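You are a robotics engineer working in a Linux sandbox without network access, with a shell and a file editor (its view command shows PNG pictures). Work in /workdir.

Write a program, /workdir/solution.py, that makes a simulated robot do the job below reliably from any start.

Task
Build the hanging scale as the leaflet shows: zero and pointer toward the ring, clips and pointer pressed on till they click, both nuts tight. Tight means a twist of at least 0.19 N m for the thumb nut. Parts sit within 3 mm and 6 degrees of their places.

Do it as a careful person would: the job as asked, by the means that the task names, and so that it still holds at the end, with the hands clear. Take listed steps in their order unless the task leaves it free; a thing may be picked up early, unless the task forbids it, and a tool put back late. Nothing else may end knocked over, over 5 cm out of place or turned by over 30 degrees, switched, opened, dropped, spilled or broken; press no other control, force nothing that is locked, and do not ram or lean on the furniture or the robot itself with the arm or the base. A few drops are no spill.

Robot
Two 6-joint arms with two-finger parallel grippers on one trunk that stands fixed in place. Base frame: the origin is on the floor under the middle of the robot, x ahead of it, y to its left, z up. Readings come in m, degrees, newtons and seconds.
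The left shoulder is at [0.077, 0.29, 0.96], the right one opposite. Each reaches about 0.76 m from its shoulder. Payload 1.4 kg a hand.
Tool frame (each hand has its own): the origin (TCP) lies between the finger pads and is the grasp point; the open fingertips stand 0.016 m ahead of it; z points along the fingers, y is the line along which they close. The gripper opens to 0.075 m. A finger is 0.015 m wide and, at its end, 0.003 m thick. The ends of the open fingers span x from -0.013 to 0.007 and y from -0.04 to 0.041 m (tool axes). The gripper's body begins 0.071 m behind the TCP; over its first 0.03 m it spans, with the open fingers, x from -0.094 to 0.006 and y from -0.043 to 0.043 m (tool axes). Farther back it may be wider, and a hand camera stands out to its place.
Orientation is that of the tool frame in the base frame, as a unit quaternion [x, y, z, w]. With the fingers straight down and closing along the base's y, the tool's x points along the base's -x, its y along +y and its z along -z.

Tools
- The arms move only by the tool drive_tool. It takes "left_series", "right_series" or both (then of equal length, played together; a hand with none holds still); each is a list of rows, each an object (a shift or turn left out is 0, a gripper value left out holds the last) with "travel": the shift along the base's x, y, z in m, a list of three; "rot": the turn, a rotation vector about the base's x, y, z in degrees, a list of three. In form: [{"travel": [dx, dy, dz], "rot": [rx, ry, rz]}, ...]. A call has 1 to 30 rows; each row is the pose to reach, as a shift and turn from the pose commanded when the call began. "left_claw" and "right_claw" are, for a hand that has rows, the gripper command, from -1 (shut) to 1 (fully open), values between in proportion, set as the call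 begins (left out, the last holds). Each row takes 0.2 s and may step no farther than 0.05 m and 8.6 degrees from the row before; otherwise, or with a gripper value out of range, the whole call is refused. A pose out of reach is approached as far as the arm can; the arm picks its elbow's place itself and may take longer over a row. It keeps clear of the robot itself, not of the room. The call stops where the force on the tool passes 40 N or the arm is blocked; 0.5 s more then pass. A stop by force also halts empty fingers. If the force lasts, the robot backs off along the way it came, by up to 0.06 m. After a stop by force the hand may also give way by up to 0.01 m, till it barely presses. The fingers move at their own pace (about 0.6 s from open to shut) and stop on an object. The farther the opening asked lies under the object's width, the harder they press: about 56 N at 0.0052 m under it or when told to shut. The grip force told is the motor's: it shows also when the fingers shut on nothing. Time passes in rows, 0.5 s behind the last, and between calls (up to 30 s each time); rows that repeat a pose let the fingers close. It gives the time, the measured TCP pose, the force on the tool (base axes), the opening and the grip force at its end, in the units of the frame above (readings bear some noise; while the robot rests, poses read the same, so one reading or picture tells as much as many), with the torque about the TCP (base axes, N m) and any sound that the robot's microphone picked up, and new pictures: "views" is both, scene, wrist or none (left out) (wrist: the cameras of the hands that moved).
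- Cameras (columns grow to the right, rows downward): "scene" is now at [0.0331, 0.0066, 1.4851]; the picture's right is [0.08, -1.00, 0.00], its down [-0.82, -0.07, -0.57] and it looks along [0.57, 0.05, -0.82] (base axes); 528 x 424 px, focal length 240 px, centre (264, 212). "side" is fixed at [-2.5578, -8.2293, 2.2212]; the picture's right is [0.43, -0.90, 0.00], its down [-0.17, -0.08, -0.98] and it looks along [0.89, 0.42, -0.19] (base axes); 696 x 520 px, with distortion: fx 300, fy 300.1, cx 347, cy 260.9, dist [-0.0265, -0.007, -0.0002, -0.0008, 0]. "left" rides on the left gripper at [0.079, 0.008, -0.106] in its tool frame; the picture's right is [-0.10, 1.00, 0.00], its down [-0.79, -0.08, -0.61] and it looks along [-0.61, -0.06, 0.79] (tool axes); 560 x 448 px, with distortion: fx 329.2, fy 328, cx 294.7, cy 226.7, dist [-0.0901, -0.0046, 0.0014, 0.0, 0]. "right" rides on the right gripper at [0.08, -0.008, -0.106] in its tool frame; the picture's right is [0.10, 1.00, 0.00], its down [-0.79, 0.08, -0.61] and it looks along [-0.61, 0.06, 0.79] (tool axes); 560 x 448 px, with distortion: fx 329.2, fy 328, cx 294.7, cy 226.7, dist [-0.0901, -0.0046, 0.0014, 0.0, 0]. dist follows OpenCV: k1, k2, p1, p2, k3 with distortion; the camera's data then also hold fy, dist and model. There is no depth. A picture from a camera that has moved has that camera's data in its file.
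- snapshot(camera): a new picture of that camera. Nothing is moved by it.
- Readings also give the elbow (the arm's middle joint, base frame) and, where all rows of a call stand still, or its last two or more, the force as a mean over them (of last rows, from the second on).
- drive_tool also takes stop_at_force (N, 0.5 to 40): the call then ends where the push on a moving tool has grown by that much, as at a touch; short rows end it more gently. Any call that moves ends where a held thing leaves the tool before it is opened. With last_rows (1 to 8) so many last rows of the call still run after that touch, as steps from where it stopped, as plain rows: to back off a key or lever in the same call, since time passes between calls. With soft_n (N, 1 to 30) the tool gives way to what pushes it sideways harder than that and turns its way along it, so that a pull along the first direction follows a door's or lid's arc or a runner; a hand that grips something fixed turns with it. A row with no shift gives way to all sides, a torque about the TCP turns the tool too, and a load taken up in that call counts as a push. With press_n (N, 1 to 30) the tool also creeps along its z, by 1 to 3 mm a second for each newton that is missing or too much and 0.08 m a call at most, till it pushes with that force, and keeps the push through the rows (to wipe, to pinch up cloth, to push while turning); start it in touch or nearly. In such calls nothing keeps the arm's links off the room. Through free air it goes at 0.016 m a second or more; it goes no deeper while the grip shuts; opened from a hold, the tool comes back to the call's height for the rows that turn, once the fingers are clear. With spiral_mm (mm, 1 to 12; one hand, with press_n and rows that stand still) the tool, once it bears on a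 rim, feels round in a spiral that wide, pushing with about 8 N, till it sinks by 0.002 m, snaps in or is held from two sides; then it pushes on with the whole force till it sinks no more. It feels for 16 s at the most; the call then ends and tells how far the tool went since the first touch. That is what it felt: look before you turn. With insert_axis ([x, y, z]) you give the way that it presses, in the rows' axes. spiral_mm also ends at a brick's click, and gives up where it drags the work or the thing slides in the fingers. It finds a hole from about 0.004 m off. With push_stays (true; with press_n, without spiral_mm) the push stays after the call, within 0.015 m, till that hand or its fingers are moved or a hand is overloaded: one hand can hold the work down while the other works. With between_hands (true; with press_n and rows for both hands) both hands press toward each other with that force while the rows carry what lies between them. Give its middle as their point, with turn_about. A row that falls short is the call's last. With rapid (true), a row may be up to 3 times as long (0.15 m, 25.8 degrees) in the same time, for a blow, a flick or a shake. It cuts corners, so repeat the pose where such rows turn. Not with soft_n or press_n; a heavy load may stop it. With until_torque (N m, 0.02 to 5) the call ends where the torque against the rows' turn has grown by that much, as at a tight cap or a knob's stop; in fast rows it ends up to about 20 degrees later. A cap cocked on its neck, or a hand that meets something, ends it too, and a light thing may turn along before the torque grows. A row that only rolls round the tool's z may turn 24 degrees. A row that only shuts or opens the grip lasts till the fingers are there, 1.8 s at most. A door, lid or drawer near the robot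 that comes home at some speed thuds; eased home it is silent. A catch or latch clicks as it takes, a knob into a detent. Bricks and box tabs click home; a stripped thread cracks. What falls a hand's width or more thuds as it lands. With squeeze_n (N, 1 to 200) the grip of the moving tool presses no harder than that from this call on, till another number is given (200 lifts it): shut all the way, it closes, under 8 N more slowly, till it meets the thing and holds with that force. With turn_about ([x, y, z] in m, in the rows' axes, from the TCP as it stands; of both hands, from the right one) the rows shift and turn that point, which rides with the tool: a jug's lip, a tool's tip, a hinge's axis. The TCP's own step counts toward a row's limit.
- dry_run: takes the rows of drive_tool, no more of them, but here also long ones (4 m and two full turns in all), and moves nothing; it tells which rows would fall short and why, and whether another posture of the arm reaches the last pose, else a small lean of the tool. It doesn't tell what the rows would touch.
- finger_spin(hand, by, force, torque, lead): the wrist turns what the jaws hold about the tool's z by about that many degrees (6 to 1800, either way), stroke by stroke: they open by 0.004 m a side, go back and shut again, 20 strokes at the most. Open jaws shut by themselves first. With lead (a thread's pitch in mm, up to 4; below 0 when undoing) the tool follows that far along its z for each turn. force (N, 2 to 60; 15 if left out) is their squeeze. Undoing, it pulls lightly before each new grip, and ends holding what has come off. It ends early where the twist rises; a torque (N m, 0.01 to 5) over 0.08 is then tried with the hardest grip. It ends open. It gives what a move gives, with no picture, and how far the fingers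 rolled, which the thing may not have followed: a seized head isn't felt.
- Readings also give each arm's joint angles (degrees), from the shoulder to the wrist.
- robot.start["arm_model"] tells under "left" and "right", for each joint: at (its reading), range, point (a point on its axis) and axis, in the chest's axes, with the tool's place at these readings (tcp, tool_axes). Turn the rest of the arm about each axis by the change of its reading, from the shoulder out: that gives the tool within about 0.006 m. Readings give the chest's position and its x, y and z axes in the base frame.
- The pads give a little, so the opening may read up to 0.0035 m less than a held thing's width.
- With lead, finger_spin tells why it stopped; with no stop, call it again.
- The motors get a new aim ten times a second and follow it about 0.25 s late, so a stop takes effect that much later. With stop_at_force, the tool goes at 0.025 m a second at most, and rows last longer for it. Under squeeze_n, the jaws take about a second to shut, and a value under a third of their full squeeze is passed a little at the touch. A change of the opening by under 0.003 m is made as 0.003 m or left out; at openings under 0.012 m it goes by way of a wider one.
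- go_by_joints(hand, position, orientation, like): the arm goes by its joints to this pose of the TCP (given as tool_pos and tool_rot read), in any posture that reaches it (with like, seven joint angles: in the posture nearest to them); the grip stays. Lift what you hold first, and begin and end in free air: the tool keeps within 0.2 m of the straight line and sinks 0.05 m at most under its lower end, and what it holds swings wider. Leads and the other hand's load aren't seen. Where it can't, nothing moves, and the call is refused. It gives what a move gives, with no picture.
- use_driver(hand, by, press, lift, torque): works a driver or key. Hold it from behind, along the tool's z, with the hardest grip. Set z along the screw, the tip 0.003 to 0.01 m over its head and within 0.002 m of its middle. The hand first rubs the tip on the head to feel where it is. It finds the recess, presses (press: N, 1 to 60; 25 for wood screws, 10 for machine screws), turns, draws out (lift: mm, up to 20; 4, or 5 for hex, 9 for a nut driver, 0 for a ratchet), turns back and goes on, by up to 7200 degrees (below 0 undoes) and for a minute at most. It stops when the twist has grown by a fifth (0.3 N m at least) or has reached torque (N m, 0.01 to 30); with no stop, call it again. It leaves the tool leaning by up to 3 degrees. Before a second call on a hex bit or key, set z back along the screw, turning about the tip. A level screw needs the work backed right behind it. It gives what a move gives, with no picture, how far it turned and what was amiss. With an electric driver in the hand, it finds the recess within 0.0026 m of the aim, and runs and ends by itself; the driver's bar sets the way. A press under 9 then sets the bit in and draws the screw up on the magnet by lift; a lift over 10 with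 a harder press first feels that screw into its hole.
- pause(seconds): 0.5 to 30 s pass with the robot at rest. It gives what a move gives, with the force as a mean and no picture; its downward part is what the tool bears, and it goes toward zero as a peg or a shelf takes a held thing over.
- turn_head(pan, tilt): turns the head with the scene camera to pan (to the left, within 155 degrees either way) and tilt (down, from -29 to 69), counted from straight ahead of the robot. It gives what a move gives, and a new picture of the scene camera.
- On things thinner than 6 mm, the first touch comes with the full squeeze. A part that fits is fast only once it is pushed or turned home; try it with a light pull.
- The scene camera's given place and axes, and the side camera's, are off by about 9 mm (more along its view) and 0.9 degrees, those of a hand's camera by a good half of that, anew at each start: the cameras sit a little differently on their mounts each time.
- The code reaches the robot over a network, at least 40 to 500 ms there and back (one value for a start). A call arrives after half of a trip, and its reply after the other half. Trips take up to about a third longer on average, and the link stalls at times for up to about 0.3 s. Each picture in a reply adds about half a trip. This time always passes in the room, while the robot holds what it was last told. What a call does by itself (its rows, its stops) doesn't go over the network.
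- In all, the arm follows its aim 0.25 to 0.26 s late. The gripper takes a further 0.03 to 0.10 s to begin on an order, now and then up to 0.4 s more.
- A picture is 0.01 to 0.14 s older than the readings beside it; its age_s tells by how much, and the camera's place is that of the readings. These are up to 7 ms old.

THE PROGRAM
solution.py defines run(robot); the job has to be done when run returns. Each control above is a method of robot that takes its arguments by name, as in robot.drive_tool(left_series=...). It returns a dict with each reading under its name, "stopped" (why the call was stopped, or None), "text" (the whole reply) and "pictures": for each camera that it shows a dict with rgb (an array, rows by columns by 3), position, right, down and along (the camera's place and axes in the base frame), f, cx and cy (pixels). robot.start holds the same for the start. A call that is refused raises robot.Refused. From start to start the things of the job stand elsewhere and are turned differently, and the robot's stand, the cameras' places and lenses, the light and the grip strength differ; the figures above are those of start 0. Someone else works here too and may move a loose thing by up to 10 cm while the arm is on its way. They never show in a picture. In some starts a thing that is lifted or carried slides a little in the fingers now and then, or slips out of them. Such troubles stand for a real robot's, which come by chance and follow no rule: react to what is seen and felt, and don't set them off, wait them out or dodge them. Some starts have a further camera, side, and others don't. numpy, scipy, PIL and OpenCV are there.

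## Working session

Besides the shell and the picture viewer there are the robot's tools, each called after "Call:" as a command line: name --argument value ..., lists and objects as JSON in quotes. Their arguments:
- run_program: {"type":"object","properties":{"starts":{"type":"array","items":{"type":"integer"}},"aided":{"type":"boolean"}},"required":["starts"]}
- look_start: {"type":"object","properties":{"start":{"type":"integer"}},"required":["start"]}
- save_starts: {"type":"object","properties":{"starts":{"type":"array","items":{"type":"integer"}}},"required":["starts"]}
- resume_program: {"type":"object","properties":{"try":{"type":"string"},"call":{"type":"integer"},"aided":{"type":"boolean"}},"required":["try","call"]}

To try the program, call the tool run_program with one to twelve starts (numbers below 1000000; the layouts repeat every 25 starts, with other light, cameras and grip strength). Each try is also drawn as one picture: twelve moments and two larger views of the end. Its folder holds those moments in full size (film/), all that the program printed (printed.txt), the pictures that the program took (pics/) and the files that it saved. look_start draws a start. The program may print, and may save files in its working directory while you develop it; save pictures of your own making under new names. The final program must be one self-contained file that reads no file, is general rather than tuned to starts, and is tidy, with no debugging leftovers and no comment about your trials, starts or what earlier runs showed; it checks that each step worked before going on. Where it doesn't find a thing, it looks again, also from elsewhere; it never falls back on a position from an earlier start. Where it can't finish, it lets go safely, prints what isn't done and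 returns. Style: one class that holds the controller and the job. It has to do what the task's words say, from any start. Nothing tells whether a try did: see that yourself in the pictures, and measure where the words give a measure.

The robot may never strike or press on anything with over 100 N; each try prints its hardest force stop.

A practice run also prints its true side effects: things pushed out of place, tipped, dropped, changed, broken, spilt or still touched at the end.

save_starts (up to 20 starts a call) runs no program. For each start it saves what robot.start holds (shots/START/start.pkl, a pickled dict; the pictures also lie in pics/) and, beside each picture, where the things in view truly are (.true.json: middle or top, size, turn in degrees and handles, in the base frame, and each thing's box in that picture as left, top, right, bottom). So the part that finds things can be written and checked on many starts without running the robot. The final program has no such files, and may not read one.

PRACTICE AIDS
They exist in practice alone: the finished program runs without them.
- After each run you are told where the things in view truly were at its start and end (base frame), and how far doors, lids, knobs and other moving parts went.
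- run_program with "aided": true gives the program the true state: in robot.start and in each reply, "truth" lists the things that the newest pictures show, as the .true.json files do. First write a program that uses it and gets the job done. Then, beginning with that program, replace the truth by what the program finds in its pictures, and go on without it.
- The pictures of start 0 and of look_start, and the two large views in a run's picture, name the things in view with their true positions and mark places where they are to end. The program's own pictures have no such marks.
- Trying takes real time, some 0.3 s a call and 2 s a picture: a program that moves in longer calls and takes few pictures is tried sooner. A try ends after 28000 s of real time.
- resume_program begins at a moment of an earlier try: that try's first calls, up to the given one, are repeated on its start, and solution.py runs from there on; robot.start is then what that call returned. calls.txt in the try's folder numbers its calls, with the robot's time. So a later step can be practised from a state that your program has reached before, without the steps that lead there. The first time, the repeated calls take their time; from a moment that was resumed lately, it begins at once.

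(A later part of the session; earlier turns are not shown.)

```bash
cd /workdir && cat src/p4.py src/dbg.py build.py exp/survey.py
```

```text
# ---------------------------------------------------------------- the robot and its job

SIGHT = np.array([-np.sin(19 * DEG), 0, np.cos(19 * DEG)])  # from a hand's camera, clear of the fingertips
LOOKS = np.array([turn('z', way) @ turn('y', -pitch) @ DOWN @ turn('z', roll)
                  for way in range(-90, 91, 15) for pitch in range(-20, 51, 10) for roll in (-50, -25, 0, 25, 50)])
PRODS = np.array([turn('z', way) @ turn('y', -pitch) @ DOWN @ turn('z', roll) for way in range(-45, 46, 15)
                  for pitch in (0, 15, 30, 40, 47, 52, 56, 60) for roll in range(-90, 91, 30)])
JOINT_DOUBT = np.array([0.6, 0.6, 0.6, 3.5, 2, 3]) * DEG
CHAIN = np.eye(6) + np.pad(np.tril(np.ones((3, 3)), -1), (1, 2))  # a link's pitch takes in the errors of those before it
AHEAD = frame((0.33, 0, 0.05)) @ DOWN  # from an arm's root: about here its readings tell the tool's place best
SHUT, SPARE = 4 * MM, 11 * MM  # the opening for looking, and how much wider than a part the fingers come down
GAZE = unit(np.array([-0.079, 0, 0.116]))  # from a hand's camera to its fingertips
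STOPOVER, CLEARING = 4, 3  # the costs of putting a part down on the way, and of moving one out of the way
CHART = MAP_CORNER + CELL * np.stack(np.meshgrid(*[np.arange(1.5, n, 4) for n in MAP_SIZE], indexing='ij'), -1)


class ScaleBuilder:
    def __init__(self, robot):
        self.robot, self.now = robot, robot.start
        self.given_root, self.root, self.given_mount, self.mount, self.finger_fit, self.offsets = {}, {}, {}, {}, {}, {}
        for hand in HANDS:
            joints = robot.start['arm_model'][hand]['point']
            self.root[hand] = self.given_root[hand] = np.array([*joints[0][:2], joints[1][2]]) + robot.start['chest position']
            self.mount[hand] = self.given_mount[hand] = inv(self.read(hand)) @ make_view(robot.start['pictures'][hand])['read']
            self.offsets[hand] = np.zeros(6)
        self.bench = 0.74  # a bench's usual height, till it is measured
        self.things, self.marks, self.sightings, self.views = [], [], [], []
        self.edge, self.tall, self.home = np.float32(CHART[[0, 0, -1, -1], [0, -1, -1, 0]]), np.zeros(MAP_SIZE, bool), None
        self.top, self.unseen = np.ones((2, *CHART.shape[:2]), bool)
        self.counts = {material: np.zeros(CHART.shape[:2]) for material in ('bench', 'wood', 'paper')}
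        self.grasps, self.seats = {kind: make_grasps(kind) for kind in PINCHES}, {}

    # ------------------------------------------------------------ where things are

    def read(self, hand):
        return frame(self.now[hand + '_tool_pos'], Rot.from_quat(self.now[hand + '_tool_rot']).as_matrix())

    def opening(self, hand):
        return self.now[hand + '_grip_width']

    def angles(self, hand, reading):
        return arm_angles(self.given_root[hand], reading)[0]

    def corrected(self, hand, reading):
        return arm_pose(self.root[hand], self.angles(hand, reading) + self.offsets[hand])

    def as_read(self, hand, T):
        return arm_pose(self.given_root[hand], arm_angles(self.root[hand], T)[0] - self.offsets[hand])

    def tool(self, hand):
        return self.corrected(hand, self.read(hand))

    def add(self, kind, T):
        self.things.append(dict(kind=kind, T=T, hand=None, hold=None, seat=None))
        return self.things[-1]

    def all(self, kind):
        return [thing for thing in self.things if thing['kind'] == kind]

    @property
    def case(self):
        return self.all('case')[0]

    def pose(self, thing):
        if thing['hand']:
            return self.tool(thing['hand']) @ thing['hold']
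        return thing['T'] if thing['seat'] is None else self.pose(self.case) @ thing['seat']

    def carried(self, thing):
        return thing['hand'] or thing['seat'] is not None and self.case['hand']

    def terrain(self, without=()):
        """The heights of all that stands on the bench."""
        standing = [t for t in self.things if not self.carried(t) and not any(t is w for w in without)]
        unknown = max([0] + [POINTS[kind][:, 2].max() + 0.008 for kind, n in KIT.items() if len(self.all(kind)) < n])
        H = height_map([(SHAPES[t['kind']], self.pose(t)) for t in standing], self.bench + unknown)
        H[self.tall] = self.bench + 0.25
        return H

    # ------------------------------------------------------------ moving

    def call(self, name, **arguments):
        self.now = getattr(self.robot, name)(**arguments)
        return self.now

    def strain(self, hand, T):
        """How awkward tool poses are for an arm; inf where it can't take them."""
        q, stretch = arm_angles(self.root[hand], T)
        way, upper, fore, pitch, swing, roll = np.moveaxis(np.degrees(q - self.offsets[hand]), -1, 0)
        wrist, roll = np.abs(fore - pitch - 13.8), np.abs(roll)
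        can = (stretch < 0.513) & (upper - fore > 14) & (upper - fore < 145) & (wrist < 85) & (roll < 115)
        can &= (np.abs(swing) < 75) & (np.abs(way) < 95)
        cost = sum(np.maximum(x, 0) ** 2 for x in ((stretch - 0.45) / 0.04, (roll - 95) / 18, (wrist - 72) / 12, (0.25 - stretch) / 0.05))
        return np.where(can, cost, np.inf)

    def within_reach(self, hand, T):
        """Poses drawn in toward the shoulder as far as the elbow needs."""
        q = arm_angles(self.root[hand], T)[0]
        lack = np.maximum(14 * DEG - (q[..., 1] - q[..., 2]), 0) / 2
        q[..., 1] += lack
        q[..., 2] -= lack
        return arm_pose(self.root[hand], q)

    def drive(self, hand, path, opening=None, **options):
        """Leads the tool through true poses. Tells whether it went on to the end."""
        goals = self.as_read(hand, np.array(path))
        if opening is not None:
            options[hand + '_claw'] = float(np.clip(opening / 0.0375 - 1, -1, 1))
        for i in range(0, len(goals), 20):
            steps = gap(self.read(hand), goals[i:i + 20])
            rows = [dict(travel=s[:3].tolist(), rot=np.degrees(s[3:]).tolist()) for s in steps]
            if self.call('drive_tool', **{hand + '_series': rows}, **options)['stopped']:
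                return False
        return True

    def straight(self, start, goal, step=0.025):
        x = gap(start, goal)
        n = int(max(length(x[:3]) / step, length(x[3:]) / (5 * DEG))) + 1
        x = np.outer(np.arange(1, n + 1) / n, x)
        return frame(start[:3, 3] + x[:, :3], Rot.from_rotvec(x[:, 3:]).as_matrix() @ start[:3, :3])

    def swing(self, hand, start, goal, step):
        """A path on which all joints turn evenly."""
        a, b = arm_angles(self.root[hand], np.array([start, goal]))[0]
        fine = arm_pose(self.root[hand], np.linspace(a, b, 41))
        x = gap(fine[:-1], fine[1:])
        rows = np.r_[0, np.cumsum(np.maximum(length(x[:, :3]) / step, length(x[:, 3:]) / (6.5 * DEG)))]
        u = np.interp(np.linspace(0, rows[-1], int(rows[-1]) + 2), rows, np.linspace(0, 1, 41))
        return arm_pose(self.root[hand], a + u[:, None] * (b - a))

    def slide_to(self, hand, goal, step=0.025, **options):
        return self.drive(hand, self.within_reach(hand, self.straight(self.tool(hand), goal, step)), **options)

    def settle(self, hand, goal, close=0.5 * MM, tries=4):
        """Goes straight to a pose, and corrects till the readings agree."""
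        for _ in range(tries):
            x = gap(self.tool(hand), goal)
            if length(x[:2]) < close and abs(x[2]) < 1.5 * close and length(x[3:]) < close / 0.06:
                break
            self.slide_to(hand, goal)

    def load(self, hand):
        """Points of what a hand carries, in its tool's frame."""
        to_tool = inv(self.tool(hand))
        return [carry(to_tool @ self.pose(t), FLESH[t['kind']]) for t in self.things if self.carried(t) == hand]

    def travel(self, hand, goal, opening=None):
        """Goes to a pose through free air: up as far as needed, over, and down."""
        H, start, load = cv2.dilate(self.terrain(), disc(8)), self.tool(hand), self.load(hand)
        points = np.vstack([gripper_points(w) for w in {self.opening(hand), opening or self.opening(hand)}] + load)
        step = 0.022 if load else 0.035
        for level in min(start[2, 3], goal[2, 3]) + np.arange(0, 0.2, 0.012):
            a, b = [raised(T, max(0, level - T[2, 3])) for T in (start, goal)]
            over = self.swing(hand, *self.within_reach(hand, np.array([a, b])), step)
            if clearance(H, self.swing(hand, over[0], over[-1], 0.008), points).min() > 0.014:
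                break
        up = self.straight(start, a, step) if a[2, 3] > start[2, 3] + MM else over[:0]
        down = [b, *self.straight(b, goal, step)] if b[2, 3] > goal[2, 3] + MM else []
        if not self.drive(hand, self.within_reach(hand, np.array([*up, *over, *down, goal])), opening):
            self.slide_to(hand, raised(self.tool(hand), 0.03))
            raise RuntimeError('the arm met something on its way')

    def park(self, hand, lift=0):
        side = np.sign(self.root[hand][1])
        rest = frame(self.root[hand] + (0.17, side * 0.13, lift)) @ turn('z', side * 35) @ DOWN
        if length(gap(self.tool(hand), rest)[:3]) > 0.025:
            self.travel(hand, rest)

    def make_way(self, hand):
        self.park(HANDS[1 - HANDS.index(hand)])

    # ------------------------------------------------------------ looking

    def look(self, hand):
        """A view from a hand's camera, or from the head's if there is no hand."""
        view = make_view(self.robot.snapshot(camera=hand or 'scene')['pictures'][hand or 'scene'])
        view.update(hand=hand)
        if hand:
            view.update(fingers=finger_solids(hand, self.opening(hand)), reading=view['read'] @ inv(self.given_mount[hand]))
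        return view

    def camera(self, view):
        return self.corrected(view['hand'], view['reading']) @ self.mount[view['hand']] if view['hand'] else view['read']

    def scenery(self, view, without=()):
        """All that a view may show, as solids with their poses in the camera's frame. The fingers come first."""
        to_camera = inv(self.camera(view))
        scene = [(view['fingers'], inv(self.mount[view['hand']]))] if view['hand'] else []
        return scene + [(SHAPES[t['kind']], to_camera @ self.pose(t)) for t in self.things if not any(t is w for w in without)]

    def see(self, view, thing, errors, search=0, guess=None):
        """Fits a thing to a view; errors is what doubt() takes. The pose found is in the base frame."""
        C, T = self.camera(view), self.pose(thing) if guess is None else guess
        seated = [t for t in self.things if t['seat'] is not None] if thing['kind'] == 'case' else []
        solids = SHAPES[thing['kind']] + [s for t in seated for s in moved(SHAPES[t['kind']], t['seat'])]
        found = fit(view, solids, inv(C) @ T, doubt(T, *errors), self.scenery(view, [thing] + seated),
                    (8, 5, 3, 2) if search > 10 else (4, 3, 2), search)
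        return dict(found, seen=found['T'], T=C @ found['T'])

    def vantages(self, hand, target, distance):
        """Tool poses from which a hand's camera sees a point, and their costs."""
        way = target - self.root[hand]
        tools = turn('z', np.degrees(np.arctan2(way[1], way[0]))) @ LOOKS
        tools[:, :3, 3] = target - tools[:, :3, :3] @ (self.mount[hand][:3, 3] + distance * SIGHT)
        cost = self.strain(hand, tools) + 6 * (1 + (tools[:, :3, :3] @ SIGHT)[:, 2])
        tools, cost = tools[np.isfinite(cost)], cost[np.isfinite(cost)]
        free = clearance(cv2.dilate(self.terrain(), disc(12)), tools, gripper_points(SHUT)) > 0.02
        return tools[free], cost[free]

    def look_at(self, hand, target, distance, unlike=(), novelty=1.5):
        """A view of a point with shut fingers, from a posture unlike those of the given views; None if there is none."""
        tools, cost = self.vantages(hand, np.array(target), distance)
        if not len(tools):
            return None
        earlier = [self.angles(hand, view['reading']) for view in unlike if view['hand'] == hand]
        if earlier:
            q = arm_angles(self.root[hand], tools)[0]
            cost = cost - novelty * length((q[:, None] - earlier) * (2, 2, 2, 2, 2, 1)).min(1)
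        self.make_way(hand)
        self.travel(hand, tools[cost.argmin()], SHUT)
        return self.look(hand)

    # ------------------------------------------------------------ learning the errors of the arms and cameras

    def find_fingers(self, view):
        """Tells from the open fingers how a hand's camera truly sits."""
        hand = view['hand']
        given = self.given_mount[hand]
        A = np.kron(np.eye(2), given[:3, :3])
        A[:3, 3:] = np.cross(given[:3, 3], given[:3, :3].T).T
        spread = A @ np.diag(np.square([0.004, 0.004, 0.005, 0.006, 0.006, 0.006])) @ A.T
        found = max((fit(view, view['fingers'], inv(given), spread, (), (10, 6, 4, 3, 2), 40, frame(UP * z) @ inv(given))
                     for z in (-0.008, 0, 0.008)), key=lambda found: found['share'])
        if found['share'] > 0.65:
            self.finger_fit[hand], self.mount[hand] = found, inv(found['T'])
        return hand in self.finger_fit

    def mark_case(self, height):
        """Begins to use the case, where it stands this high over the bench, as a mark to measure the arms by."""
        self.marks.append(dict(height=height, place=np.r_[self.case['T'][:2, 3], heading(self.case['T']) * DEG]))

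    def note_case(self, view, found):
        noise = 4 * found['cov'] + doubt(found['T'], 0.8, 0.8, 0.2, 0.2)
        self.sightings.append(dict(hand=view['hand'], q=self.angles(view['hand'], view['reading']), seen=found['seen'],
                                   weight=np.linalg.inv(np.linalg.cholesky(noise)), mark=len(self.marks) - 1))

    def calibrate(self):
        """Finds the errors of the arms and cameras, the bench's height and the marks that agree with all sightings."""
        side, mark, q, seen, weight = [np.array([HANDS.index(s[k]) if k == 'hand' else s[k] for s in self.sightings])
                                       for k in ('hand', 'mark', 'q', 'seen', 'weight')]
        given, places = np.array([self.given_root[h] for h in HANDS]), np.array([m['place'] for m in self.marks])
        fingers = np.array([self.finger_fit[h]['T'] for h in HANDS])
        slack = np.array([np.linalg.cholesky(2 * self.finger_fit[h]['cov']) for h in HANDS])
        heights, ahead = np.array([m['height'] for m in self.marks]), arm_angles(np.zeros(3), AHEAD)[0]

        def unpack(x):
            arms, place = x[:30].reshape(2, 15), places + x[31:].reshape(-1, 3) * (0.01, 0.01, 0.05)
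            offsets, bench = (arms[:, :6] * JOINT_DOUBT) @ CHAIN.T, self.bench + 0.01 * x[30]
            roots = given + AHEAD[:3, 3] - arm_pose(np.zeros(3), ahead + offsets)[:, :3, 3] + 3 * MM * arms[:, 6:9]
            mounts = inv(fingers @ twist((slack @ arms[:, 9:, None])[..., 0]))
            marks = frame(np.c_[place[:, :2], bench + heights]) @ turn('z', np.degrees(place[:, 2]))
            return offsets, roots, mounts, bench, place, marks

        def misses(x):
            offsets, roots, mounts, _, _, marks = unpack(x)
            miss = untwist(inv(arm_pose(roots[side], q + offsets[side]) @ mounts[side] @ seen) @ marks[mark])
            miss = (weight @ miss[..., None])[..., 0]
            return np.r_[(miss / (1 + (miss ** 2).mean(1, keepdims=True) / 3) ** 0.4).ravel(), x[:30], x[30:] / 10]

        *arms, self.bench, place, marks = unpack(least_squares(misses, np.zeros(31 + places.size), max_nfev=25).x)
        self.offsets, self.root, self.mount = [dict(zip(HANDS, x)) for x in arms]
        self.case['T'] = marks[-1]
        for m, p in zip(self.marks, place):
            m['place'] = p

import pickle, time, traceback, base64, zlib
np.set_printoptions(precision=2, suppress=True, linewidth=220)
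LOG = open('log.txt', 'w')
def log(*a): print(*a, file=LOG, flush=True)
NAMES={'scale case':'case','ring hanger':'hanger','hook bar':'hook bar','coil spring':'spring','brass pinion':'pinion','bearing bridge':'bridge','push clip':'clip','thumb nut':'nut','scale pointer':'pointer','scale dial':'dial','glazed cover':'cover'}
MID={'case':(0,0,33),'hanger':(0,40.3,8.5),'hook bar':(0,-11.5,8.5),'spring':(0,0,6.5),'pinion':(0,0,30),'bridge':(0,0,3),'clip':(0,0,6),'nut':(0,0,16.5),'pointer':(0,21,6),'dial':(0,0,5.5),'cover':(0,0,15)}
def true_pose(t): return frame(t['centre'])@turn('z',t['yaw'])@frame(-np.array(MID[NAMES[t['name']]])*MM)
def mmdeg(x): return x*np.r_[[1e3]*3,[1/DEG]*3]
def pack(view): return {k:(cv2.imencode('.png',v)[1] if k=='rgb' else v) for k,v in view.items() if k in('K','dist','rgb','read','hand','reading','opening')}
STATE=('given_root','root','given_mount','mount','finger_fit','offsets','bench','things','marks','sightings','edge','tall','top','unseen','counts','home')
def pack(view): return {k:(cv2.imencode('.jpg',v,[cv2.IMWRITE_JPEG_QUALITY,98,cv2.IMWRITE_JPEG_SAMPLING_FACTOR,cv2.IMWRITE_JPEG_SAMPLING_FACTOR_444])[1] if k=='rgb' else v) for k,v in view.items() if k in('K','dist','rgb','read','hand','reading','opening','truth','tag','camera','poses','clock')}
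class Dev(ScaleBuilder):
    tag=''
    def __init__(s,robot):
        s.shots=[]; s.truth={}; super().__init__(robot); s.t0=time.process_time()
    def look(s,hand):
        class R:
            def snapshot(_,**k): s.last=rb.snapshot(**k); return s.last
        rb=s.robot; s.robot=R()
        try: v=super().look(hand)
        finally: s.robot=rb
        v.update(opening=hand and s.opening(hand),truth=s.last.get('truth'),tag=s.tag,camera=s.camera(v),poses=[(t['kind'],s.pose(t)) for t in s.things],clock=s.now['clock'],n=len(s.shots))
        s.shots.append(pack(v)); return v
    def see(s,view,thing,*a,**k):
        f=super().see(view,thing,*a,**k)
        if 'T' in thing: log('  see #%d'%view['n'],view['hand'],thing['kind'],round(f['share'],2),f['count'],mmdeg(gap(s.pose(thing),f['T'])))
        return f
    def call(s,name,**k):
        r=super().call(name,**k)
        if r['stopped']: log('  STOP',name,r['stopped'])
        return r
    def add(s,kind,T):
        if T is not None: log('add',kind,middle(kind,T)*1e3,round(heading(T)),round(np.degrees(np.arccos(np.clip(T[2,2],-1,1)))),'#%d'%len(s.shots))
        return super().add(kind,T)
    def face_case(s,v): r=super().face_case(v); log('votes',r)
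    def save(s,name='survey.pkl'):
        st={k:getattr(s,k) for k in STATE}; st['counts']={k:v.astype(np.float32) for k,v in st['counts'].items()}
        pickle.dump(dict(views=s.shots,state=st),open(name,'wb'))
    def mem(s): import resource; return resource.getrusage(0).ru_maxrss//1024
import sys,glob
# build.py [experiment file ...] -> solution.py
parts=sorted(glob.glob('src/p*.py'))+(['src/dbg.py']+sys.argv[1:] if sys.argv[1:] else ['src/end.py'])
open('solution.py','w').write(''.join(open(f).read() for f in parts))
compile(open('solution.py').read(),'solution.py','exec')
def run(robot):
    s=Dev(robot)
    try: s.survey()
    except RuntimeError as e: print(e)
    print(len(s.shots),'views, clock',s.now['clock'],'cpu',round(time.process_time()-s.t0),'MB',s.mem()); s.save()
```

```bash
cd /workdir && cat src/p5.py src/p6.py
```

```text
    # ------------------------------------------------------------ searching the bench

    def on_bench(self, point, margin):
        inward = cv2.pointPolygonTest(self.edge, (float(point[0]), float(point[1])), True)
        return inward > margin and not self.tall[cells(point[:2])]

    def chart(self, view):
        """Notes what a view shows of the bench: its top, its edge, the leaflet on it, and what has been in sight."""
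        p = carry(inv(self.camera(view)), np.c_[CHART.reshape(-1, 2), np.full(CHART[..., 0].size, self.bench)])
        shown = inside(view, p) & (length(p) < (0.65 if view['hand'] else 2))
        if self.scenery(view):
            shown[shown] = ~np.isin(cast(self.scenery(view), unit(p[shown]))[2], [MATERIALS.index('hand'), MATERIALS.index('blue')])
        shown, uv = cv2.erode(shown.reshape(CHART.shape[:2]).astype(np.uint8), disc(1)), project(view, p).reshape(CHART.shape)
        for material, count in self.counts.items():
            count += shown * sample(coloured(view, material).astype(np.float32), uv)
        self.unseen &= ~((shown > 0) & (length(p) < 0.5).reshape(shown.shape))
        green, brown, pale = self.counts.values()
        top = cv2.morphologyEx(np.uint8(green > 0.5 + 2 * (brown + pale)), cv2.MORPH_OPEN, disc(2))
        if top.any():
            self.edge = cv2.convexHull(np.float32(CHART[top > 0]))
            self.top = cv2.fillConvexPoly(0 * top, cv2.convexHull(cv2.findNonZero(top)), 1) > 0
        tall, white = 0 * top, cv2.morphologyEx(np.uint8(self.top & (pale > 0.5 + green)), cv2.MORPH_CLOSE, disc(2))
        for patch in cv2.findContours(cv2.morphologyEx(white, cv2.MORPH_OPEN, disc(4)), cv2.RETR_EXTERNAL, cv2.CHAIN_APPROX_SIMPLE)[0]:
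            if cv2.contourArea(cv2.convexHull(patch)) * (4 * CELL) ** 2 > 0.03:
                cv2.fillConvexPoly(tall, cv2.convexHull(patch), 1)
        self.tall = cv2.resize(tall, MAP_SIZE[::-1], interpolation=cv2.INTER_NEAREST) > 0

    def signs(self, view, material, without):
        """+1 where a view shows a material, -1 where it doesn't, 0 where the fingers or known things of that colour are."""
        mask = coloured(view, material)
        signs, scene = np.where(mask, 1, -1).astype(np.float32), self.scenery(view, without)
        if scene:
            pixels = np.stack(np.meshgrid(np.arange(1.5, mask.shape[1], 4), np.arange(1.5, mask.shape[0], 4)), -1)
            _, _, met, body = cast(scene, rays_at(view, pixels))
            like = [MATERIALS.index(m) for m in ([*GREYS, 'glass'] if material in GREYS else [material]) + ['hand']]
            known = (np.isin(met, like) & (body >= 0)).reshape(pixels.shape[:2]).astype(np.uint8)
            signs[cv2.resize(cv2.dilate(known, disc(1)), mask.shape[::-1], interpolation=cv2.INTER_NEAREST) > 0] = 0
        return signs

    def spot(self, view, kind, ground, without=()):
        """Likely parts of a kind in a view, best first: a score and possible poses. ground: the heights they may lie on."""
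        signs = self.signs(view, MATERIALS[SHAPES[kind][0]['material']], without)
        blobs = cv2.morphologyEx((signs > 0).astype(np.uint8), cv2.MORPH_OPEN, disc(1))
        _, _, boxes, centres = cv2.connectedComponentsWithStats(blobs)
        C, poses, found = self.camera(view), rests(kind, 15 if kind in ROUND else 90 if kind == 'dial' else 7.5), []
        to_camera = inv(C)

        def laid(i, pixel, floor):
            ray = C[:3, :3] @ rays_at(view, pixel)[0]
            point = C[:3, 3] + ray * (floor + middle(kind, poses[i])[2] - C[2, 3]) / min(ray[2], -0.05)
            return frame((*point[:2], floor)) @ poses[i]

        def support(i, pixel, floor):
            for _ in range(2):
                floor = np.percentile(ground[cells(carry(laid(i, pixel, floor), (POINTS[kind] + MIDDLE[kind]) / 2)[:, :2])], 70)
            return floor

        for (_, _, w, h, area), centre in zip(boxes[1:], centres[1:]):
            if area < 30:
                continue
            floor = support(0, centre, self.bench)
            place = middle(kind, laid(0, centre, floor))
            if view['hand'] and length(place - C[:3, 3]) > 0.6 or not self.on_bench(place, -0.012):
                continue
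            if not 0.4 < area / max((stencil(view, kind, to_camera @ laid(0, centre, floor))[0] > 0).sum(), 1) < 4:
                continue
            tried, size = [(0, centre, i) for i in range(len(poses))], max(w, h)
            for part, keep in ((3, 12 if size > 100 else 6), (8, 4), (20, 4)):
                tried = [(*match(view, signs, kind, to_camera @ laid(i, pixel, floor), size // part + 4), i) for _, pixel, i in tried]
                tried.sort(key=lambda t: -t[0])
                tried = [t for n, t in enumerate(tried) if n < keep or kind in ROUND and t[2] < 2]
            if tried[0][0] > 0.4:
                near = [t for t in tried if t[0] > tried[0][0] - 0.2] if kind in ROUND else tried[:1]
                found.append((tried[0][0], [laid(i, pixel, support(i, pixel, floor)) for _, pixel, i in near]))
        return sorted(found, key=lambda f: -f[0])

    def ground(self):
        return height_map([(SHAPES[t['kind']], self.pose(t)) for t in self.things if t['kind'] in ('board', 'cradle')], self.bench)

    def confirm(self, view, thing, poses, ground):
        """The best fit of a part that lies about in one of these poses, flat on the bench or on something else."""
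        kind, fits = thing['kind'], []
        for T in poses:
            heights = ground[cells(carry(T, MIDDLE[kind] + 1.3 * (POINTS[kind] - MIDDLE[kind]))[:, :2])]
            fits.append(self.see(view, thing, (4, 2, 1.5, 5) if np.ptp(heights) < MM else (5, 5, 12, 8), 6, T))
        found = max(fits, key=lambda found: found['count'] * (2 - 1 / max(found['share'], 0.1)) + 5 * (found['T'][2, 2] > 0.9))
        if kind == 'dial':
            zero = find_zero(view, found['seen'])
            return dict(found, share=0) if zero is None else self.see(view, thing, (1, 1, 0.5, 3), 0, self.camera(view) @ zero)
        return found

    def detect(self, kind, view):
        """Adds the missing parts of a kind that a view shows clearly. Gives the places that are worth a closer look."""
        ground, hints = self.ground(), []
        for score, poses in self.spot(view, kind, ground):
            place = middle(kind, poses[0])
            near = kind not in ROUND or length(place - self.camera(view)[:3, 3]) < 0.27
            if score > 0.62 and near and len(self.all(kind)) < KIT[kind] and not self.known(kind, place, 0.014):
                found = self.confirm(view, dict(kind=kind), poses, ground)
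                if found['share'] > 0.5 and score + found['share'] > 1.4:
                    self.add(kind, found['T'])
            hints.append((score, place))
        return hints

    def known(self, kind, point, radius):
        return any(length(point - middle(kind, self.pose(t))) < radius for t in self.all(kind))

    def glance(self, point, distance):
        """A view of a point on the bench by the nearer hand, from a new side; None if it is out of sight."""
        hand = min(HANDS, key=lambda hand: length(point - self.root[hand]))
        before = [view for view in self.views if length(view.get('target', 9) - point) < 0.05]
        view = self.look_at(hand, point, distance, before, 5)
        self.unseen &= length(CHART - point[:2]) > 0.04
        if view:
            self.views.append(dict(view, target=point))
            self.chart(self.views[-1])
            return self.views[-1]

    def blind_spot(self):
        """The middle of the largest patch of the bench in reach that hasn't been in sight, and how large it is (0 to 1)."""
        reach = np.min([length(CHART - self.root[hand][:2]) for hand in HANDS], 0) < 0.77
        blind = self.unseen & self.top & reach & ~self.tall[cells(CHART)]
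        amount = cv2.GaussianBlur(np.float32(blind), (0, 0), 11) * cv2.erode(np.uint8(blind), disc(1))
        return np.r_[CHART.reshape(-1, 2)[amount.argmax()], self.bench], amount.max()

    def find(self, kind):
        """Looks about till all parts of a kind are known: first where something like them showed, then where nothing has."""
        views, hints, tried, rounds = list(self.views), [], [], 0
        while len(self.all(kind)) < KIT[kind]:
            hints = [(score, p) for score, p in hints if not self.known(kind, p, 0.03)
                     and sum(length(p - q) < 0.03 for q in tried) < 1 + (score > 0.7) + rounds]
            (score, hint), (point, amount) = max(hints, key=lambda h: h[0], default=(0, None)), self.blind_spot()
            if score > 0.8 or not views and hints and (score > 0.55 or amount < 0.1):
                views.append(self.glance(hint, 0.2 + 0.5 * np.ptp(POINTS[kind], axis=0).max()))
                tried.append(hint)
            elif not views and amount > 0.01:
                views.append(self.glance(point, 0.27))
            elif not views and rounds < 2:
                rounds, self.unseen[:] = rounds + 1, True
            elif not views:
                raise RuntimeError(f'no {kind} found')
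            view = views.pop() if views else None
            hints += self.detect(kind, view) if view else []

    def find_case(self):
        """Finds the case in its cradle roughly, with the head's camera or else with a hand's."""
        ground = np.full(MAP_SIZE, self.bench + CRADLE)
        for pan, tilt, y in ((0, 50, None), (0, 42, None), (0, 0, 0.1), (0, 0, -0.1), (25, 48, None), (-25, 48, None), (0, 0, 0.3)):
            if y is None:
                self.call('turn_head', pan=pan, tilt=tilt)
                view = self.look(None)
                self.chart(view)
            else:
                view = self.glance(np.array([0.58, y, self.bench]), 0.38)
            found = self.spot(view, 'case', ground) if view else []
            if found and found[0][0] > 0.6:
                self.add('case', found[0][1][0])
                self.add('cradle', None)['seat'] = frame(-CRADLE * UP)
                return
        raise RuntimeError('no case found')

    def measure_arm(self, hand, count):
        """Looks at the case from several postures of an arm and calibrates by them."""
        views = []
        for distance in (0.3, 0.22, 0.34, 0.25) * 3:
            view = self.look_at(hand, carry(self.case['T'], (0, 0, 0.03)), distance, views, 4)
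            if view is None:
                continue
            views.append(view)
            found = self.see(view, self.case, (8, 8, 2, 2), 25)
            for spin in (0, 7, -7, 0) if sum(s['hand'] == hand for s in self.sightings) < 2 else ():
                again = self.see(view, self.case, (25, 25, 6, 8), 60, found['T'] @ turn('z', spin))
                found = max(found, again, key=lambda found: found['share'])
            if found['share'] > 0.55 and found['count'] > 200:
                self.note_case(view, found)
                self.calibrate()
                count -= 1
            if count == 0:
                break
        return views

    def face_case(self, views):
        """Tells the ring's side of the case from the hook's by its two pins, which stand at unlike distances."""
        votes = np.zeros(2)
        for view in views:
            seen = self.see(view, self.case, (3, 3, 1, 1), 6)['seen']
            for k, T in enumerate(seen @ turn('z', [0, 180])):
                rest = [(SHAPES['case'][:4] + SHAPES['case'][6:], T)] + self.scenery(view, [self.case])
                votes[k] += fit(view, SHAPES['case'][4:6], T, doubt(T, 0.3, 0.3, 0.1, 0.1), rest, (2,), spacing=1.0)['count']
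        if votes[1] > votes[0]:
            self.marks[-1]['place'][2] += np.pi
            for sighting in self.sightings:
                sighting['seen'] = sighting['seen'] @ turn('z', 180)
            self.calibrate()
        return votes

    def survey(self):
        """Measures the cameras and the arms, and finds every part."""
        for hand in HANDS:
            for lift in (0, 0.03, -0.03, 0.06):
                self.park(hand, lift)
                if self.find_fingers(self.look(hand)):
                    break
            else:
                raise RuntimeError(f'the {hand} fingers were not made out')
        self.find_case()
        self.mark_case(CRADLE)
        for hand in HANDS:
            self.views += self.measure_arm(hand, 7)
        if min(sum(s['hand'] == hand for s in self.sightings) for hand in HANDS) < 3:
            raise RuntimeError('the case was not made out')
        self.face_case(self.views)
        self.home = self.case['T']
        self.all('cradle')[0].update(T=raised(self.home, -CRADLE), seat=None)
        for view in self.views:
            self.chart(view)
        while self.blind_spot()[1] > 0.45:
            self.glance(self.blind_spot()[0], 0.36)
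        for kind in KIT:
            self.find(kind)
            if kind == 'pinion':
                board = self.all('board')[0]
                board['T'] = board['T'] @ turn('z', 180 * ((inv(board['T']) @ self.all(kind)[0]['T'])[0, 3] < 0))
        self.views = []

    # ------------------------------------------------------------ planning

    def room(self, kind, tools, H, spare):
        """The cost of the gripper's nearness to things, for tool poses (rows) of each grasp (columns); nan: not asked for."""
        cost, widths = np.full(tools.shape[:2], np.inf), self.grasps[kind]['width']
        tight, loose = cv2.dilate(H, disc(1)), cv2.dilate(H, disc(4))
        for width in np.unique(widths):
            points, asked = gripper_points(max(width + spare, 13 * MM)), np.isfinite(tools[..., 0, 0]) & (widths == width)
            asked[asked] = clearance(tight, tools[asked], points) > 0
            margin = clearance(loose, tools[asked], points - np.outer(points[:, 2] < -0.03, (0, 0, -0.006)))
            cost[asked] = 1.5 * (margin < 0)
        return cost

    def handling(self, kind, poses, H):
        """The cost of taking or leaving a part in these poses, by pose, hand and grasp."""
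        tools = poses[:, None] @ self.grasps[kind]['tool']
        cost = np.stack([np.maximum(self.strain(hand, tools), self.strain(hand, raised(tools, 0.02))) for hand in HANDS], 1)
        cost += (np.maximum(slant(tools, GAZE) - 55, 0)[:, None] / 20) ** 2 + self.grasps[kind]['cost'] / 2
        tools[np.isinf(cost).all(1) | (tools[..., 2, 2] > -0.5)] = np.nan
        return cost + self.room(kind, tools, H, SPARE)[:, None]

    def seat_room(self, kind, seat):
        """The cost, apart from the arms, of each grasp for fitting a part; by its alike poses in the case."""
        place, before = frame((0.5, 0, 0)), ORDER[:[k for k, _ in ORDER].index(kind) + (kind in ('spring', 'clip', 'nut'))]
        H = height_map([(SHAPES['case'], place)] + [(SHAPES[k], place @ SEATS[k][i]) for k, i in before if (k, i) != (kind, seat)], 0)
        poses = alike(kind, SEATS[kind][seat])
        tools = poses[:, None] @ self.grasps[kind]['tool']
        tilt = slant(tools, UP)
        cost = (np.maximum(slant(tools, GAZE) - 35, 0) / 12) ** 2 + (tilt / 25) ** 2 + self.grasps[kind]['cost'] / 2
        tools[tilt > (1 if kind == 'nut' else 40)] = np.nan
        return poses, cost + self.room(kind, place @ tools, H, 6 * MM)

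    def seating(self, kind, seat, cases):
        """The cost of fitting a part, by the case's pose, the part's alike pose, hand and grasp."""
        if (kind, seat) not in self.seats:
            self.seats[kind, seat] = self.seat_room(kind, seat)
        poses, fixed = self.seats[kind, seat]
        i, g = np.nonzero(np.isfinite(fixed))
        tools, cost = cases[:, None] @ (poses[i] @ self.grasps[kind]['tool'][g]), np.full((len(cases), len(poses), 2, fixed.shape[1]), np.inf, np.float32)
        for k, hand in enumerate(HANDS):
            cost[:, i, k, g] = fixed[i, g] + 1.5 * self.strain(hand, raised(tools, 0.025))
        return cost

    def free_places(self, kind, rest, H, most=14):
        """Poses in which a part can be put down on the bench with room around it, the handiest first."""
        grid = CHART[::4, ::4].reshape(-1, 2)
        reach = np.array([length(grid - self.root[hand][:2]) for hand in HANDS])
        inward = cv2.distanceTransform(np.uint8(self.top), cv2.DIST_L2, 3) * 4 * CELL
        grid = grid[(reach.min(0) < 0.58) & (inward[::4, ::4].ravel() > 0.045)]
        poses = frame(np.c_[grid, np.full(len(grid), self.bench)]) @ rest
        points = footprint(kind, rest)
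        xy = grid[:, None] + points
        i, j = cells(xy)
        free = (H[i, j].max(1) < self.bench + MM) & (inward[i // 4, j // 4].min(1) > 0.02)
        poses, picked = poses[free], []
        room = cv2.distanceTransform(np.uint8(H[::4, ::4] < self.bench + MM), cv2.DIST_L2, 3) * 4 * CELL
        merit = np.minimum(room[i[free] // 4, j[free] // 4].min(1), 0.05) - 0.25 * np.abs(np.array([length(grid[free] - self.root[h][:2]) for h in HANDS]).min(0) - 0.4)
        for n in np.argsort(-merit):
            if len(picked) < most and all(length(poses[n, :3, 3] - poses[m, :3, 3]) > 0.06 for m in picked):
                picked.append(n)
        return poses[picked]

    def stopovers(self, kind, H):
        """Poses on the bench where a part can change hands or grasps: each as its alike poses, and their handling costs."""
        H, stops = cv2.dilate(H, disc(2)), []
        roomy = cv2.dilate(H, disc(9))
        for rest in rests(kind, 30):
            if kind == 'pinion' and rest[2, 2] < 0.9:
                continue
            places = self.free_places(kind, rest, roomy)
            if len(places):
                poses = np.array([alike(kind, T) for T in places])
                cost = self.handling(kind, poses.reshape(-1, 4, 4), H)
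                stops += zip(poses, np.float32(cost).reshape(*poses.shape[:2], *cost.shape[1:]))
        return stops

    def route(self, thing, final, H):
        """The first move of the best way to the final costs (by hand and grasp): its cost, hand, grasp, and the part's
        pose before and after; the last is None if the move is the final one."""
        kind = thing['kind']
        poses = alike(kind, thing['T'])
        first, onward = self.handling(kind, poses, H), final
        if (first + final).min() > first.min() + final.min() + STOPOVER and np.isfinite(first.min()):
            stops = self.stopovers(kind, H)
            through = np.array([cost.min(0) for _, cost in stops]).reshape(-1, *final.shape)
            for _ in range(3 if kind in ROUND else 1):
                rest = (through + onward).min((1, 2), initial=np.inf) + STOPOVER
                onward = np.minimum(final, (through + rest[:, None, None]).min(0, initial=np.inf))
        i, hand, grasp = np.unravel_index((first + onward).argmin(), first.shape)
        cost, goal = first[i, hand, grasp] + onward[hand, grasp], None
        if onward[hand, grasp] < final[hand, grasp]:
            goals, costs = stops[(through[:, hand, grasp] + rest).argmin()]
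            goal = goals[costs[:, hand, grasp].argmin()]
        return cost, HANDS[hand], grasp, poses[i], goal

    def work_spots(self, steps):
        """Poses of the case on the bench that suit these steps, best first, with their costs and the parts in the way."""
        loose = [t for t in self.things if t['kind'] in SEATS and t['seat'] is None]
        fixed = cv2.dilate(self.terrain(loose + [t for t in self.things if t is self.case or t['seat'] is not None]), disc(5))
        inward = cv2.distanceTransform(np.uint8(self.top), cv2.DIST_L2, 3) * 4 * CELL
        grid = CHART[::3, ::4][inward[::3, ::4] > 0.06]
        grid = grid[np.min([length(grid - self.root[hand][:2]) for hand in HANDS], 0) < 0.52]
        grid = grid[np.max([length(grid - self.root[hand][:2]) for hand in HANDS], 0) < 0.7]
        spots = (frame(np.c_[grid, np.full(len(grid), self.bench)])[:, None] @ turn('z', np.arange(0, 360, 15))).reshape(-1, 4, 4)
        shape = np.vstack([POINTS['case']] + [carry(SEATS[k][0], POINTS[k]) for k in ('hook bar', 'hanger')])
        shape = shape[length(shape[:, :2]) > 0.084]
        spots = spots[clearance(fixed, spots, shape + 0.5 * MM * UP) > 0]
        cost, H, blocked = np.zeros(len(spots)), self.terrain(loose + [self.case]), []
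        for thing in loose:
            local = np.einsum('nij,pi->npj', spots[:, :2, :2], footprint(thing['kind'], thing['T'])) - np.einsum('nij,ni->nj', spots[:, :2, :2], spots[:, :2, 3])[:, None]
            x, y = np.abs(local[..., 0]), np.abs(local[..., 1])
            blocked.append(((np.hypot(x, y) < 0.112) | (x < 0.032) & (y < 0.155) | (y < 0.035) & (x < 0.14)).any(1))
            cost += CLEARING * blocked[-1]
        for kind, seat in steps:
            takes = [self.handling(kind, alike(kind, t['T']), H).min(0) for t in loose if t['kind'] == kind]
            take = np.minimum(takes[seat % len(takes)] - min(takes[seat % len(takes)].min(), 99), STOPOVER + 2) if takes else 0
            for n in range(0, len(spots), 100):
                cost[n:n + 100] += np.minimum((self.seating(kind, seat, spots[n:n + 100]) + take).min((1, 2, 3)), 12 if kind == 'nut' else 99)
        return spots, cost, np.array(blocked).T, loose

    def drags(self, thing):
        """Ways to draw a part along under a fingertip: hand, the tool's first and last pose, the part's pose after, cost."""
        kind, T = thing['kind'], thing['T']
        H, own = cv2.dilate(self.terrain([thing]), disc(3)), height_map([(SHAPES[kind], T)], self.bench)
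        points, tips = gripper_points(0), gripper_points(0)[gripper_points(0)[:, 2] > 0.011]
        handles = carry(T, np.unique([p[:3] for p in PINCHES[kind] + HANDLES.get(kind, [])], axis=0) * MM)
        handles[:, 2] = cv2.dilate(own, disc(3))[cells(handles[:, :2])]
        for hand in HANDS:
            for handle in handles[length(handles - self.root[hand]) < 0.8]:
                way = np.degrees(np.arctan2(*(handle - self.root[hand])[1::-1]))
                tools = turn('z', way) @ PRODS
                lows = tips @ np.swapaxes(tools[:, :3, :3], 1, 2)
                low = lows[..., 2] < lows[..., 2].min(1, keepdims=True) + MM
                tools[:, :3, 3] = handle - (lows * low[..., None]).sum(1) / low.sum(1)[:, None]
                cost = self.strain(hand, tools) + (slant(tools, UP) / 45) ** 2
                tools, cost = tools[np.isfinite(cost)], cost[np.isfinite(cost)]
                free = (clearance(H, tools, points) > 0) & (clearance(own, tools, points) > -1.5 * MM)
                order = np.argsort(cost[free])[:12]
                tools, cost = tools[free][order], cost[free][order]
                for angle in np.radians(way + 180 + np.arange(-90, 91, 22.5)) if len(tools) else ():
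                    step, after, at, ok = 0.015 * np.array([np.cos(angle), np.sin(angle), 0]), T, handle, np.ones(len(tools), bool)
                    for n in range(1, 11):
                        after, at, ends = trailed(kind, after, at, step), at + step, frame(n * step) @ tools
                        ok &= np.isfinite(self.strain(hand, ends)) & (clearance(H, ends, points) > 0)
                        if not ok.any() or H[cells(footprint(kind, after))].max() > T[2, 3] + 2 * MM or not self.on_bench(middle(kind, after), 0.06):
                            break
                        if n in (2, 4, 6, 8, 10):
                            yield hand, tools[ok][0], ends[ok][0], after, cost[ok][0] + 0.1 * n
```

```bash
cd /workdir && cat off.py; ls; ls start0/pics runs/016_start14 runs/016_start14/* | head -80
```

```text
import os,glob,json,sys
_cwd=os.getcwd()
exec(''.join(open(f).read() for f in sorted(glob.glob('/workdir/src/p*.py')))+open('/workdir/src/dbg.py').read().replace("open('log.txt', 'w')","sys.stdout"))
def unpack(v):
    v=dict(v); rgb=cv2.imdecode(v['rgb'],-1); R=v['read']
    w=make_view(dict(f=v['K'][0,0],fy=v['K'][1,1],cx=v['K'][0,2],cy=v['K'][1,2],dist=v['dist'],rgb=rgb,position=R[:3,3],right=R[:3,0],down=R[:3,1],along=R[:3,2]))
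    return dict(v,**w,fingers=v['hand'] and finger_solids(v['hand'],v['opening']))
_G={}
def blank(cls=None):
    s=object.__new__(cls or ScaleBuilder)
    if not _G: _G.update({k:make_grasps(k) for k in PINCHES})
    s.grasps=_G; s.seats={}; s.views=[]; s.edge=np.float32(CHART[[0,0,-1,-1],[0,-1,-1,0]]); s.tall=np.zeros(MAP_SIZE,bool); s.top,s.unseen=np.ones((2,*CHART.shape[:2]),bool); s.counts={m:np.zeros(CHART.shape[:2]) for m in('bench','wood','paper')}; return s
def survey(run,views=True):
    d=pickle.load(open(f'/workdir/runs/{run}/survey.pkl','rb')); s=blank(); s.__dict__.update(d['state'])
    if 'given_root' not in d['state']:
        s.given_root=dict(s.root)
        if s.sightings: s.calibrate(); s.calibrate()
    if views: s.views=[dict(unpack(v),n=i) for i,v in enumerate(d['views'])]
    return s
def truth(start):
    out=[]
    for f in glob.glob(f'/workdir/shots/{start%25}/pics/*.true.json')+glob.glob(f'/workdir/extra/{start%25}.json'):
        d=json.load(open(f))
        for t in d['things'] if isinstance(d,dict) else d:
            if not any(u['name']==t['name'] and u['centre']==t['centre'] for u in out): out.append(t)
    return out
def draw(s,v,items,scale=1,gamma=1.4,centre=None,half=None,size=None):
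    """items: (kind or solids, world pose)"""
    im=(255*(v['rgb'][...,::-1]/255.)**(1/gamma)).astype(np.uint8); Ci=inv(v['camera'] if 'camera' in v else s.camera(v)); pts=[]
    items=[(SHAPES[k] if isinstance(k,str) else k,Ci@T) for k,T in items]
    for k,(solids,T) in enumerate(items):
        e=edges(v,solids,T,[it for j,it in enumerate(items) if j!=k]+[(v['fingers'],inv(s.mount[v['hand']]))],2.)
        pts.append(project(v,carry(T,e['P'])) if e else np.zeros((0,2)))
    x0=y0=0
    if size:
        if centre is None:
            p=pts[0] if len(pts[0]) else np.array([[0,0],[560,448]]); centre=(p.max(0)+p.min(0))/2; half=half or int((p.max(0)-p.min(0)).max()/2+15)
        x0,y0=int(centre[0])-half,int(centre[1])-half
        im=cv2.copyMakeBorder(im,400,400,400,400,0)[y0+400:y0+400+2*half,x0+400:x0+400+2*half]; scale=size/(2*half)
        im=cv2.resize(im,(size,size),interpolation=cv2.INTER_CUBIC)
    else: im=cv2.resize(im,None,fx=scale,fy=scale,interpolation=cv2.INTER_CUBIC if scale>=1 else cv2.INTER_AREA)
    for k,uv in enumerate(pts):
        for u in ((uv-(x0,y0)+0.5)*scale-0.5).round().astype(int):
            if 0<=u[0]<im.shape[1] and 0<=u[1]<im.shape[0]: im[u[1],u[0]]=[(0,255,255),(255,0,255),(0,0,255),(255,255,0)][min(k,1+k%3)]
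    return im[::-1,::-1].copy()
def sheet(ims,cols,out='/workdir/v/a.png'):
    ims=list(ims)
    while len(ims)%cols: ims.append(ims[0]*0)
    cv2.imwrite(out,np.vstack([np.hstack(ims[i:i+cols]) for i in range(0,len(ims),cols)]))
def ortho(s,v,z,x0,x1,y0,y1,res,T=np.eye(4)):
    xs=np.arange(x1,x0,-res); ys=np.arange(y1,y0,-res); X,Y=np.meshgrid(xs,ys,indexing='ij')
    p=carry(inv(s.camera(v))@T,np.stack([X,Y,0*X+z],-1)); im=sample(v['rgb'],project(v,p))*inside(v,p,0)[...,None]
    im=(255*(im[...,::-1]/255.)**(1/1.4)).astype(np.uint8).copy(); return im
def gridlines(im,x0,x1,y0,y1,res,step):
    for x in np.arange(np.ceil(x0/step)*step,x1,step):
        i=int(round((x1-x)/res)); im[min(i,len(im)-1),::3]=255; cv2.putText(im,'%d'%round(x*1e3),(0,i),0,.35,(0,255,255))
    for y in np.arange(np.ceil(y0/step)*step,y1,step):
        j=int(round((y1-y)/res)); im[::3,min(j,im.shape[1]-1)]=255; cv2.putText(im,'%d'%round(y*1e3),(j,10),0,.35,(0,255,255))
    return im
def mapimg(s,scale=.4):
    H=height_map([(SHAPES[t['kind']],s.pose(t)) for t in s.things],s.bench); im=np.stack([np.clip((H-s.bench)*3000+(H>s.bench+1e-4)*90,0,255)]*3,-1).astype(np.uint8)
    up=lambda m,k: cv2.resize(np.uint8(m)*k,MAP_SIZE[::-1],interpolation=cv2.INTER_NEAREST)
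    im[...,1]|=up(s.counts['bench']>.5,60); im[...,2]|=up(s.counts['paper']>.5+s.counts['bench'],100); im[...,0]|=np.uint8(s.tall)*150
    cv2.polylines(im,[((s.edge[:,0]-MAP_CORNER)/CELL)[:,::-1].astype(np.int32)],True,(0,255,255),2)
    return cv2.resize(im[250:,:][::-1,::-1],None,fx=scale,fy=scale,interpolation=cv2.INTER_AREA)

EXTRA={4:(.70,.04),7:(.569,.222),18:(.65,.235)}
def synth(start):
    """planner state from the truth"""
    s=survey('016_start0',False); TT=truth(start); s.things=[]; s.bench=.74
    for h in HANDS: s.root[h]=s.given_root[h]; s.offsets[h]=np.zeros(6)
    pin=[t for t in TT if t['name']=='brass pinion'][0]['centre']; C=frame((pin[0]+.105,pin[1]-.195,.758))@turn('z',-90)
    s.add('case',C); s.add('cradle',raised(C,-.018)); s.add('board',frame((-.135,.303,-.018))@C); s.home=C
    for t in TT:
        k=NAMES.get(t['name'])
        if k and k!='case':
            T=true_pose(t)
            if k=='nut' and t['centre'][2]<.763: T=frame(t['centre'])@turn('z',t['yaw']-90)@turn('x',90)@frame((0,0,-.0165))
            if k not in('bridge','nut','pinion') and T[2,3]<.744: T[2,3]=.74
            s.add(k,T)
    if start%25 in EXTRA and len(s.all('clip'))<2: s.add('clip',frame((*EXTRA[start%25],.74)))
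    s.top=(CHART[...,0]>C[0,3]-.245)&(CHART[...,0]<C[0,3]+.55)&(np.abs(CHART[...,1]-C[1,3])<.72)
    X,Y=np.meshgrid(np.arange(MAP_SIZE[0])*CELL+MAP_CORNER[0],np.arange(MAP_SIZE[1])*CELL+MAP_CORNER[1],indexing='ij')
    s.tall=(X>C[0,3]+.24)&(np.abs(Y-C[1,3]+.05)<.2); s.edge=cv2.convexHull(np.float32(CHART[s.top])); s.counts={'bench':s.top*1.,'wood':s.top*0.,'paper':s.top*0.}
    return s
base.py
build.py
calib.pkl
calib.py
calib2.py
caseT.pkl
crop.py
det.py
dev.py
exp
ffit.py
fitall.py
grid.py
kin.py
models.py
mont.py
off.py
params.pkl
pics
runs
shapefit.py
shots
showstep.py
solution.py
src
start0
t.py
tile.py
v
vis.py
runs/016_start14/calls.txt
runs/016_start14/film.png
runs/016_start14/log.txt
runs/016_start14/printed.txt
runs/016_start14/solution.py
runs/016_start14/survey.pkl

runs/016_start14:
calls.txt
film
film.png
log.txt
pics
printed.txt
solution.py
survey.pkl

runs/016_start14/film:
00_0s.png
01_7s.png
02_12s.png
03_24s.png
04_42s.png
05_58s.png
06_66s.png
07_82s.png
08_95s.png
09_111s.png
10_130s.png
11_144s.png

runs/016_start14/pics:
000_left.json
000_left.png
000_right.json
000_right.png
000_scene.json
000_scene.png
002_left.json
002_left.png
005_right.json
005_right.png
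006_scene.json
006_scene.png
007_scene.json
007_scene.png
011_left.json
011_left.png
015_left.json
015_left.png
018_left.json
018_left.png
020_left.json
020_left.png
023_left.json
023_left.png
025_left.json
025_left.png
027_left.json
027_left.png
031_right.json
031_right.png
035_right.json
035_right.png
038_right.json
038_right.png
040_right.json
040_right.png
043_right.json
043_right.png
045_right.json
045_right.png
048_right.json
048_right.png
052_left.json
052_left.png
056_right.json
056_right.png
060_left.json
060_left.png
```

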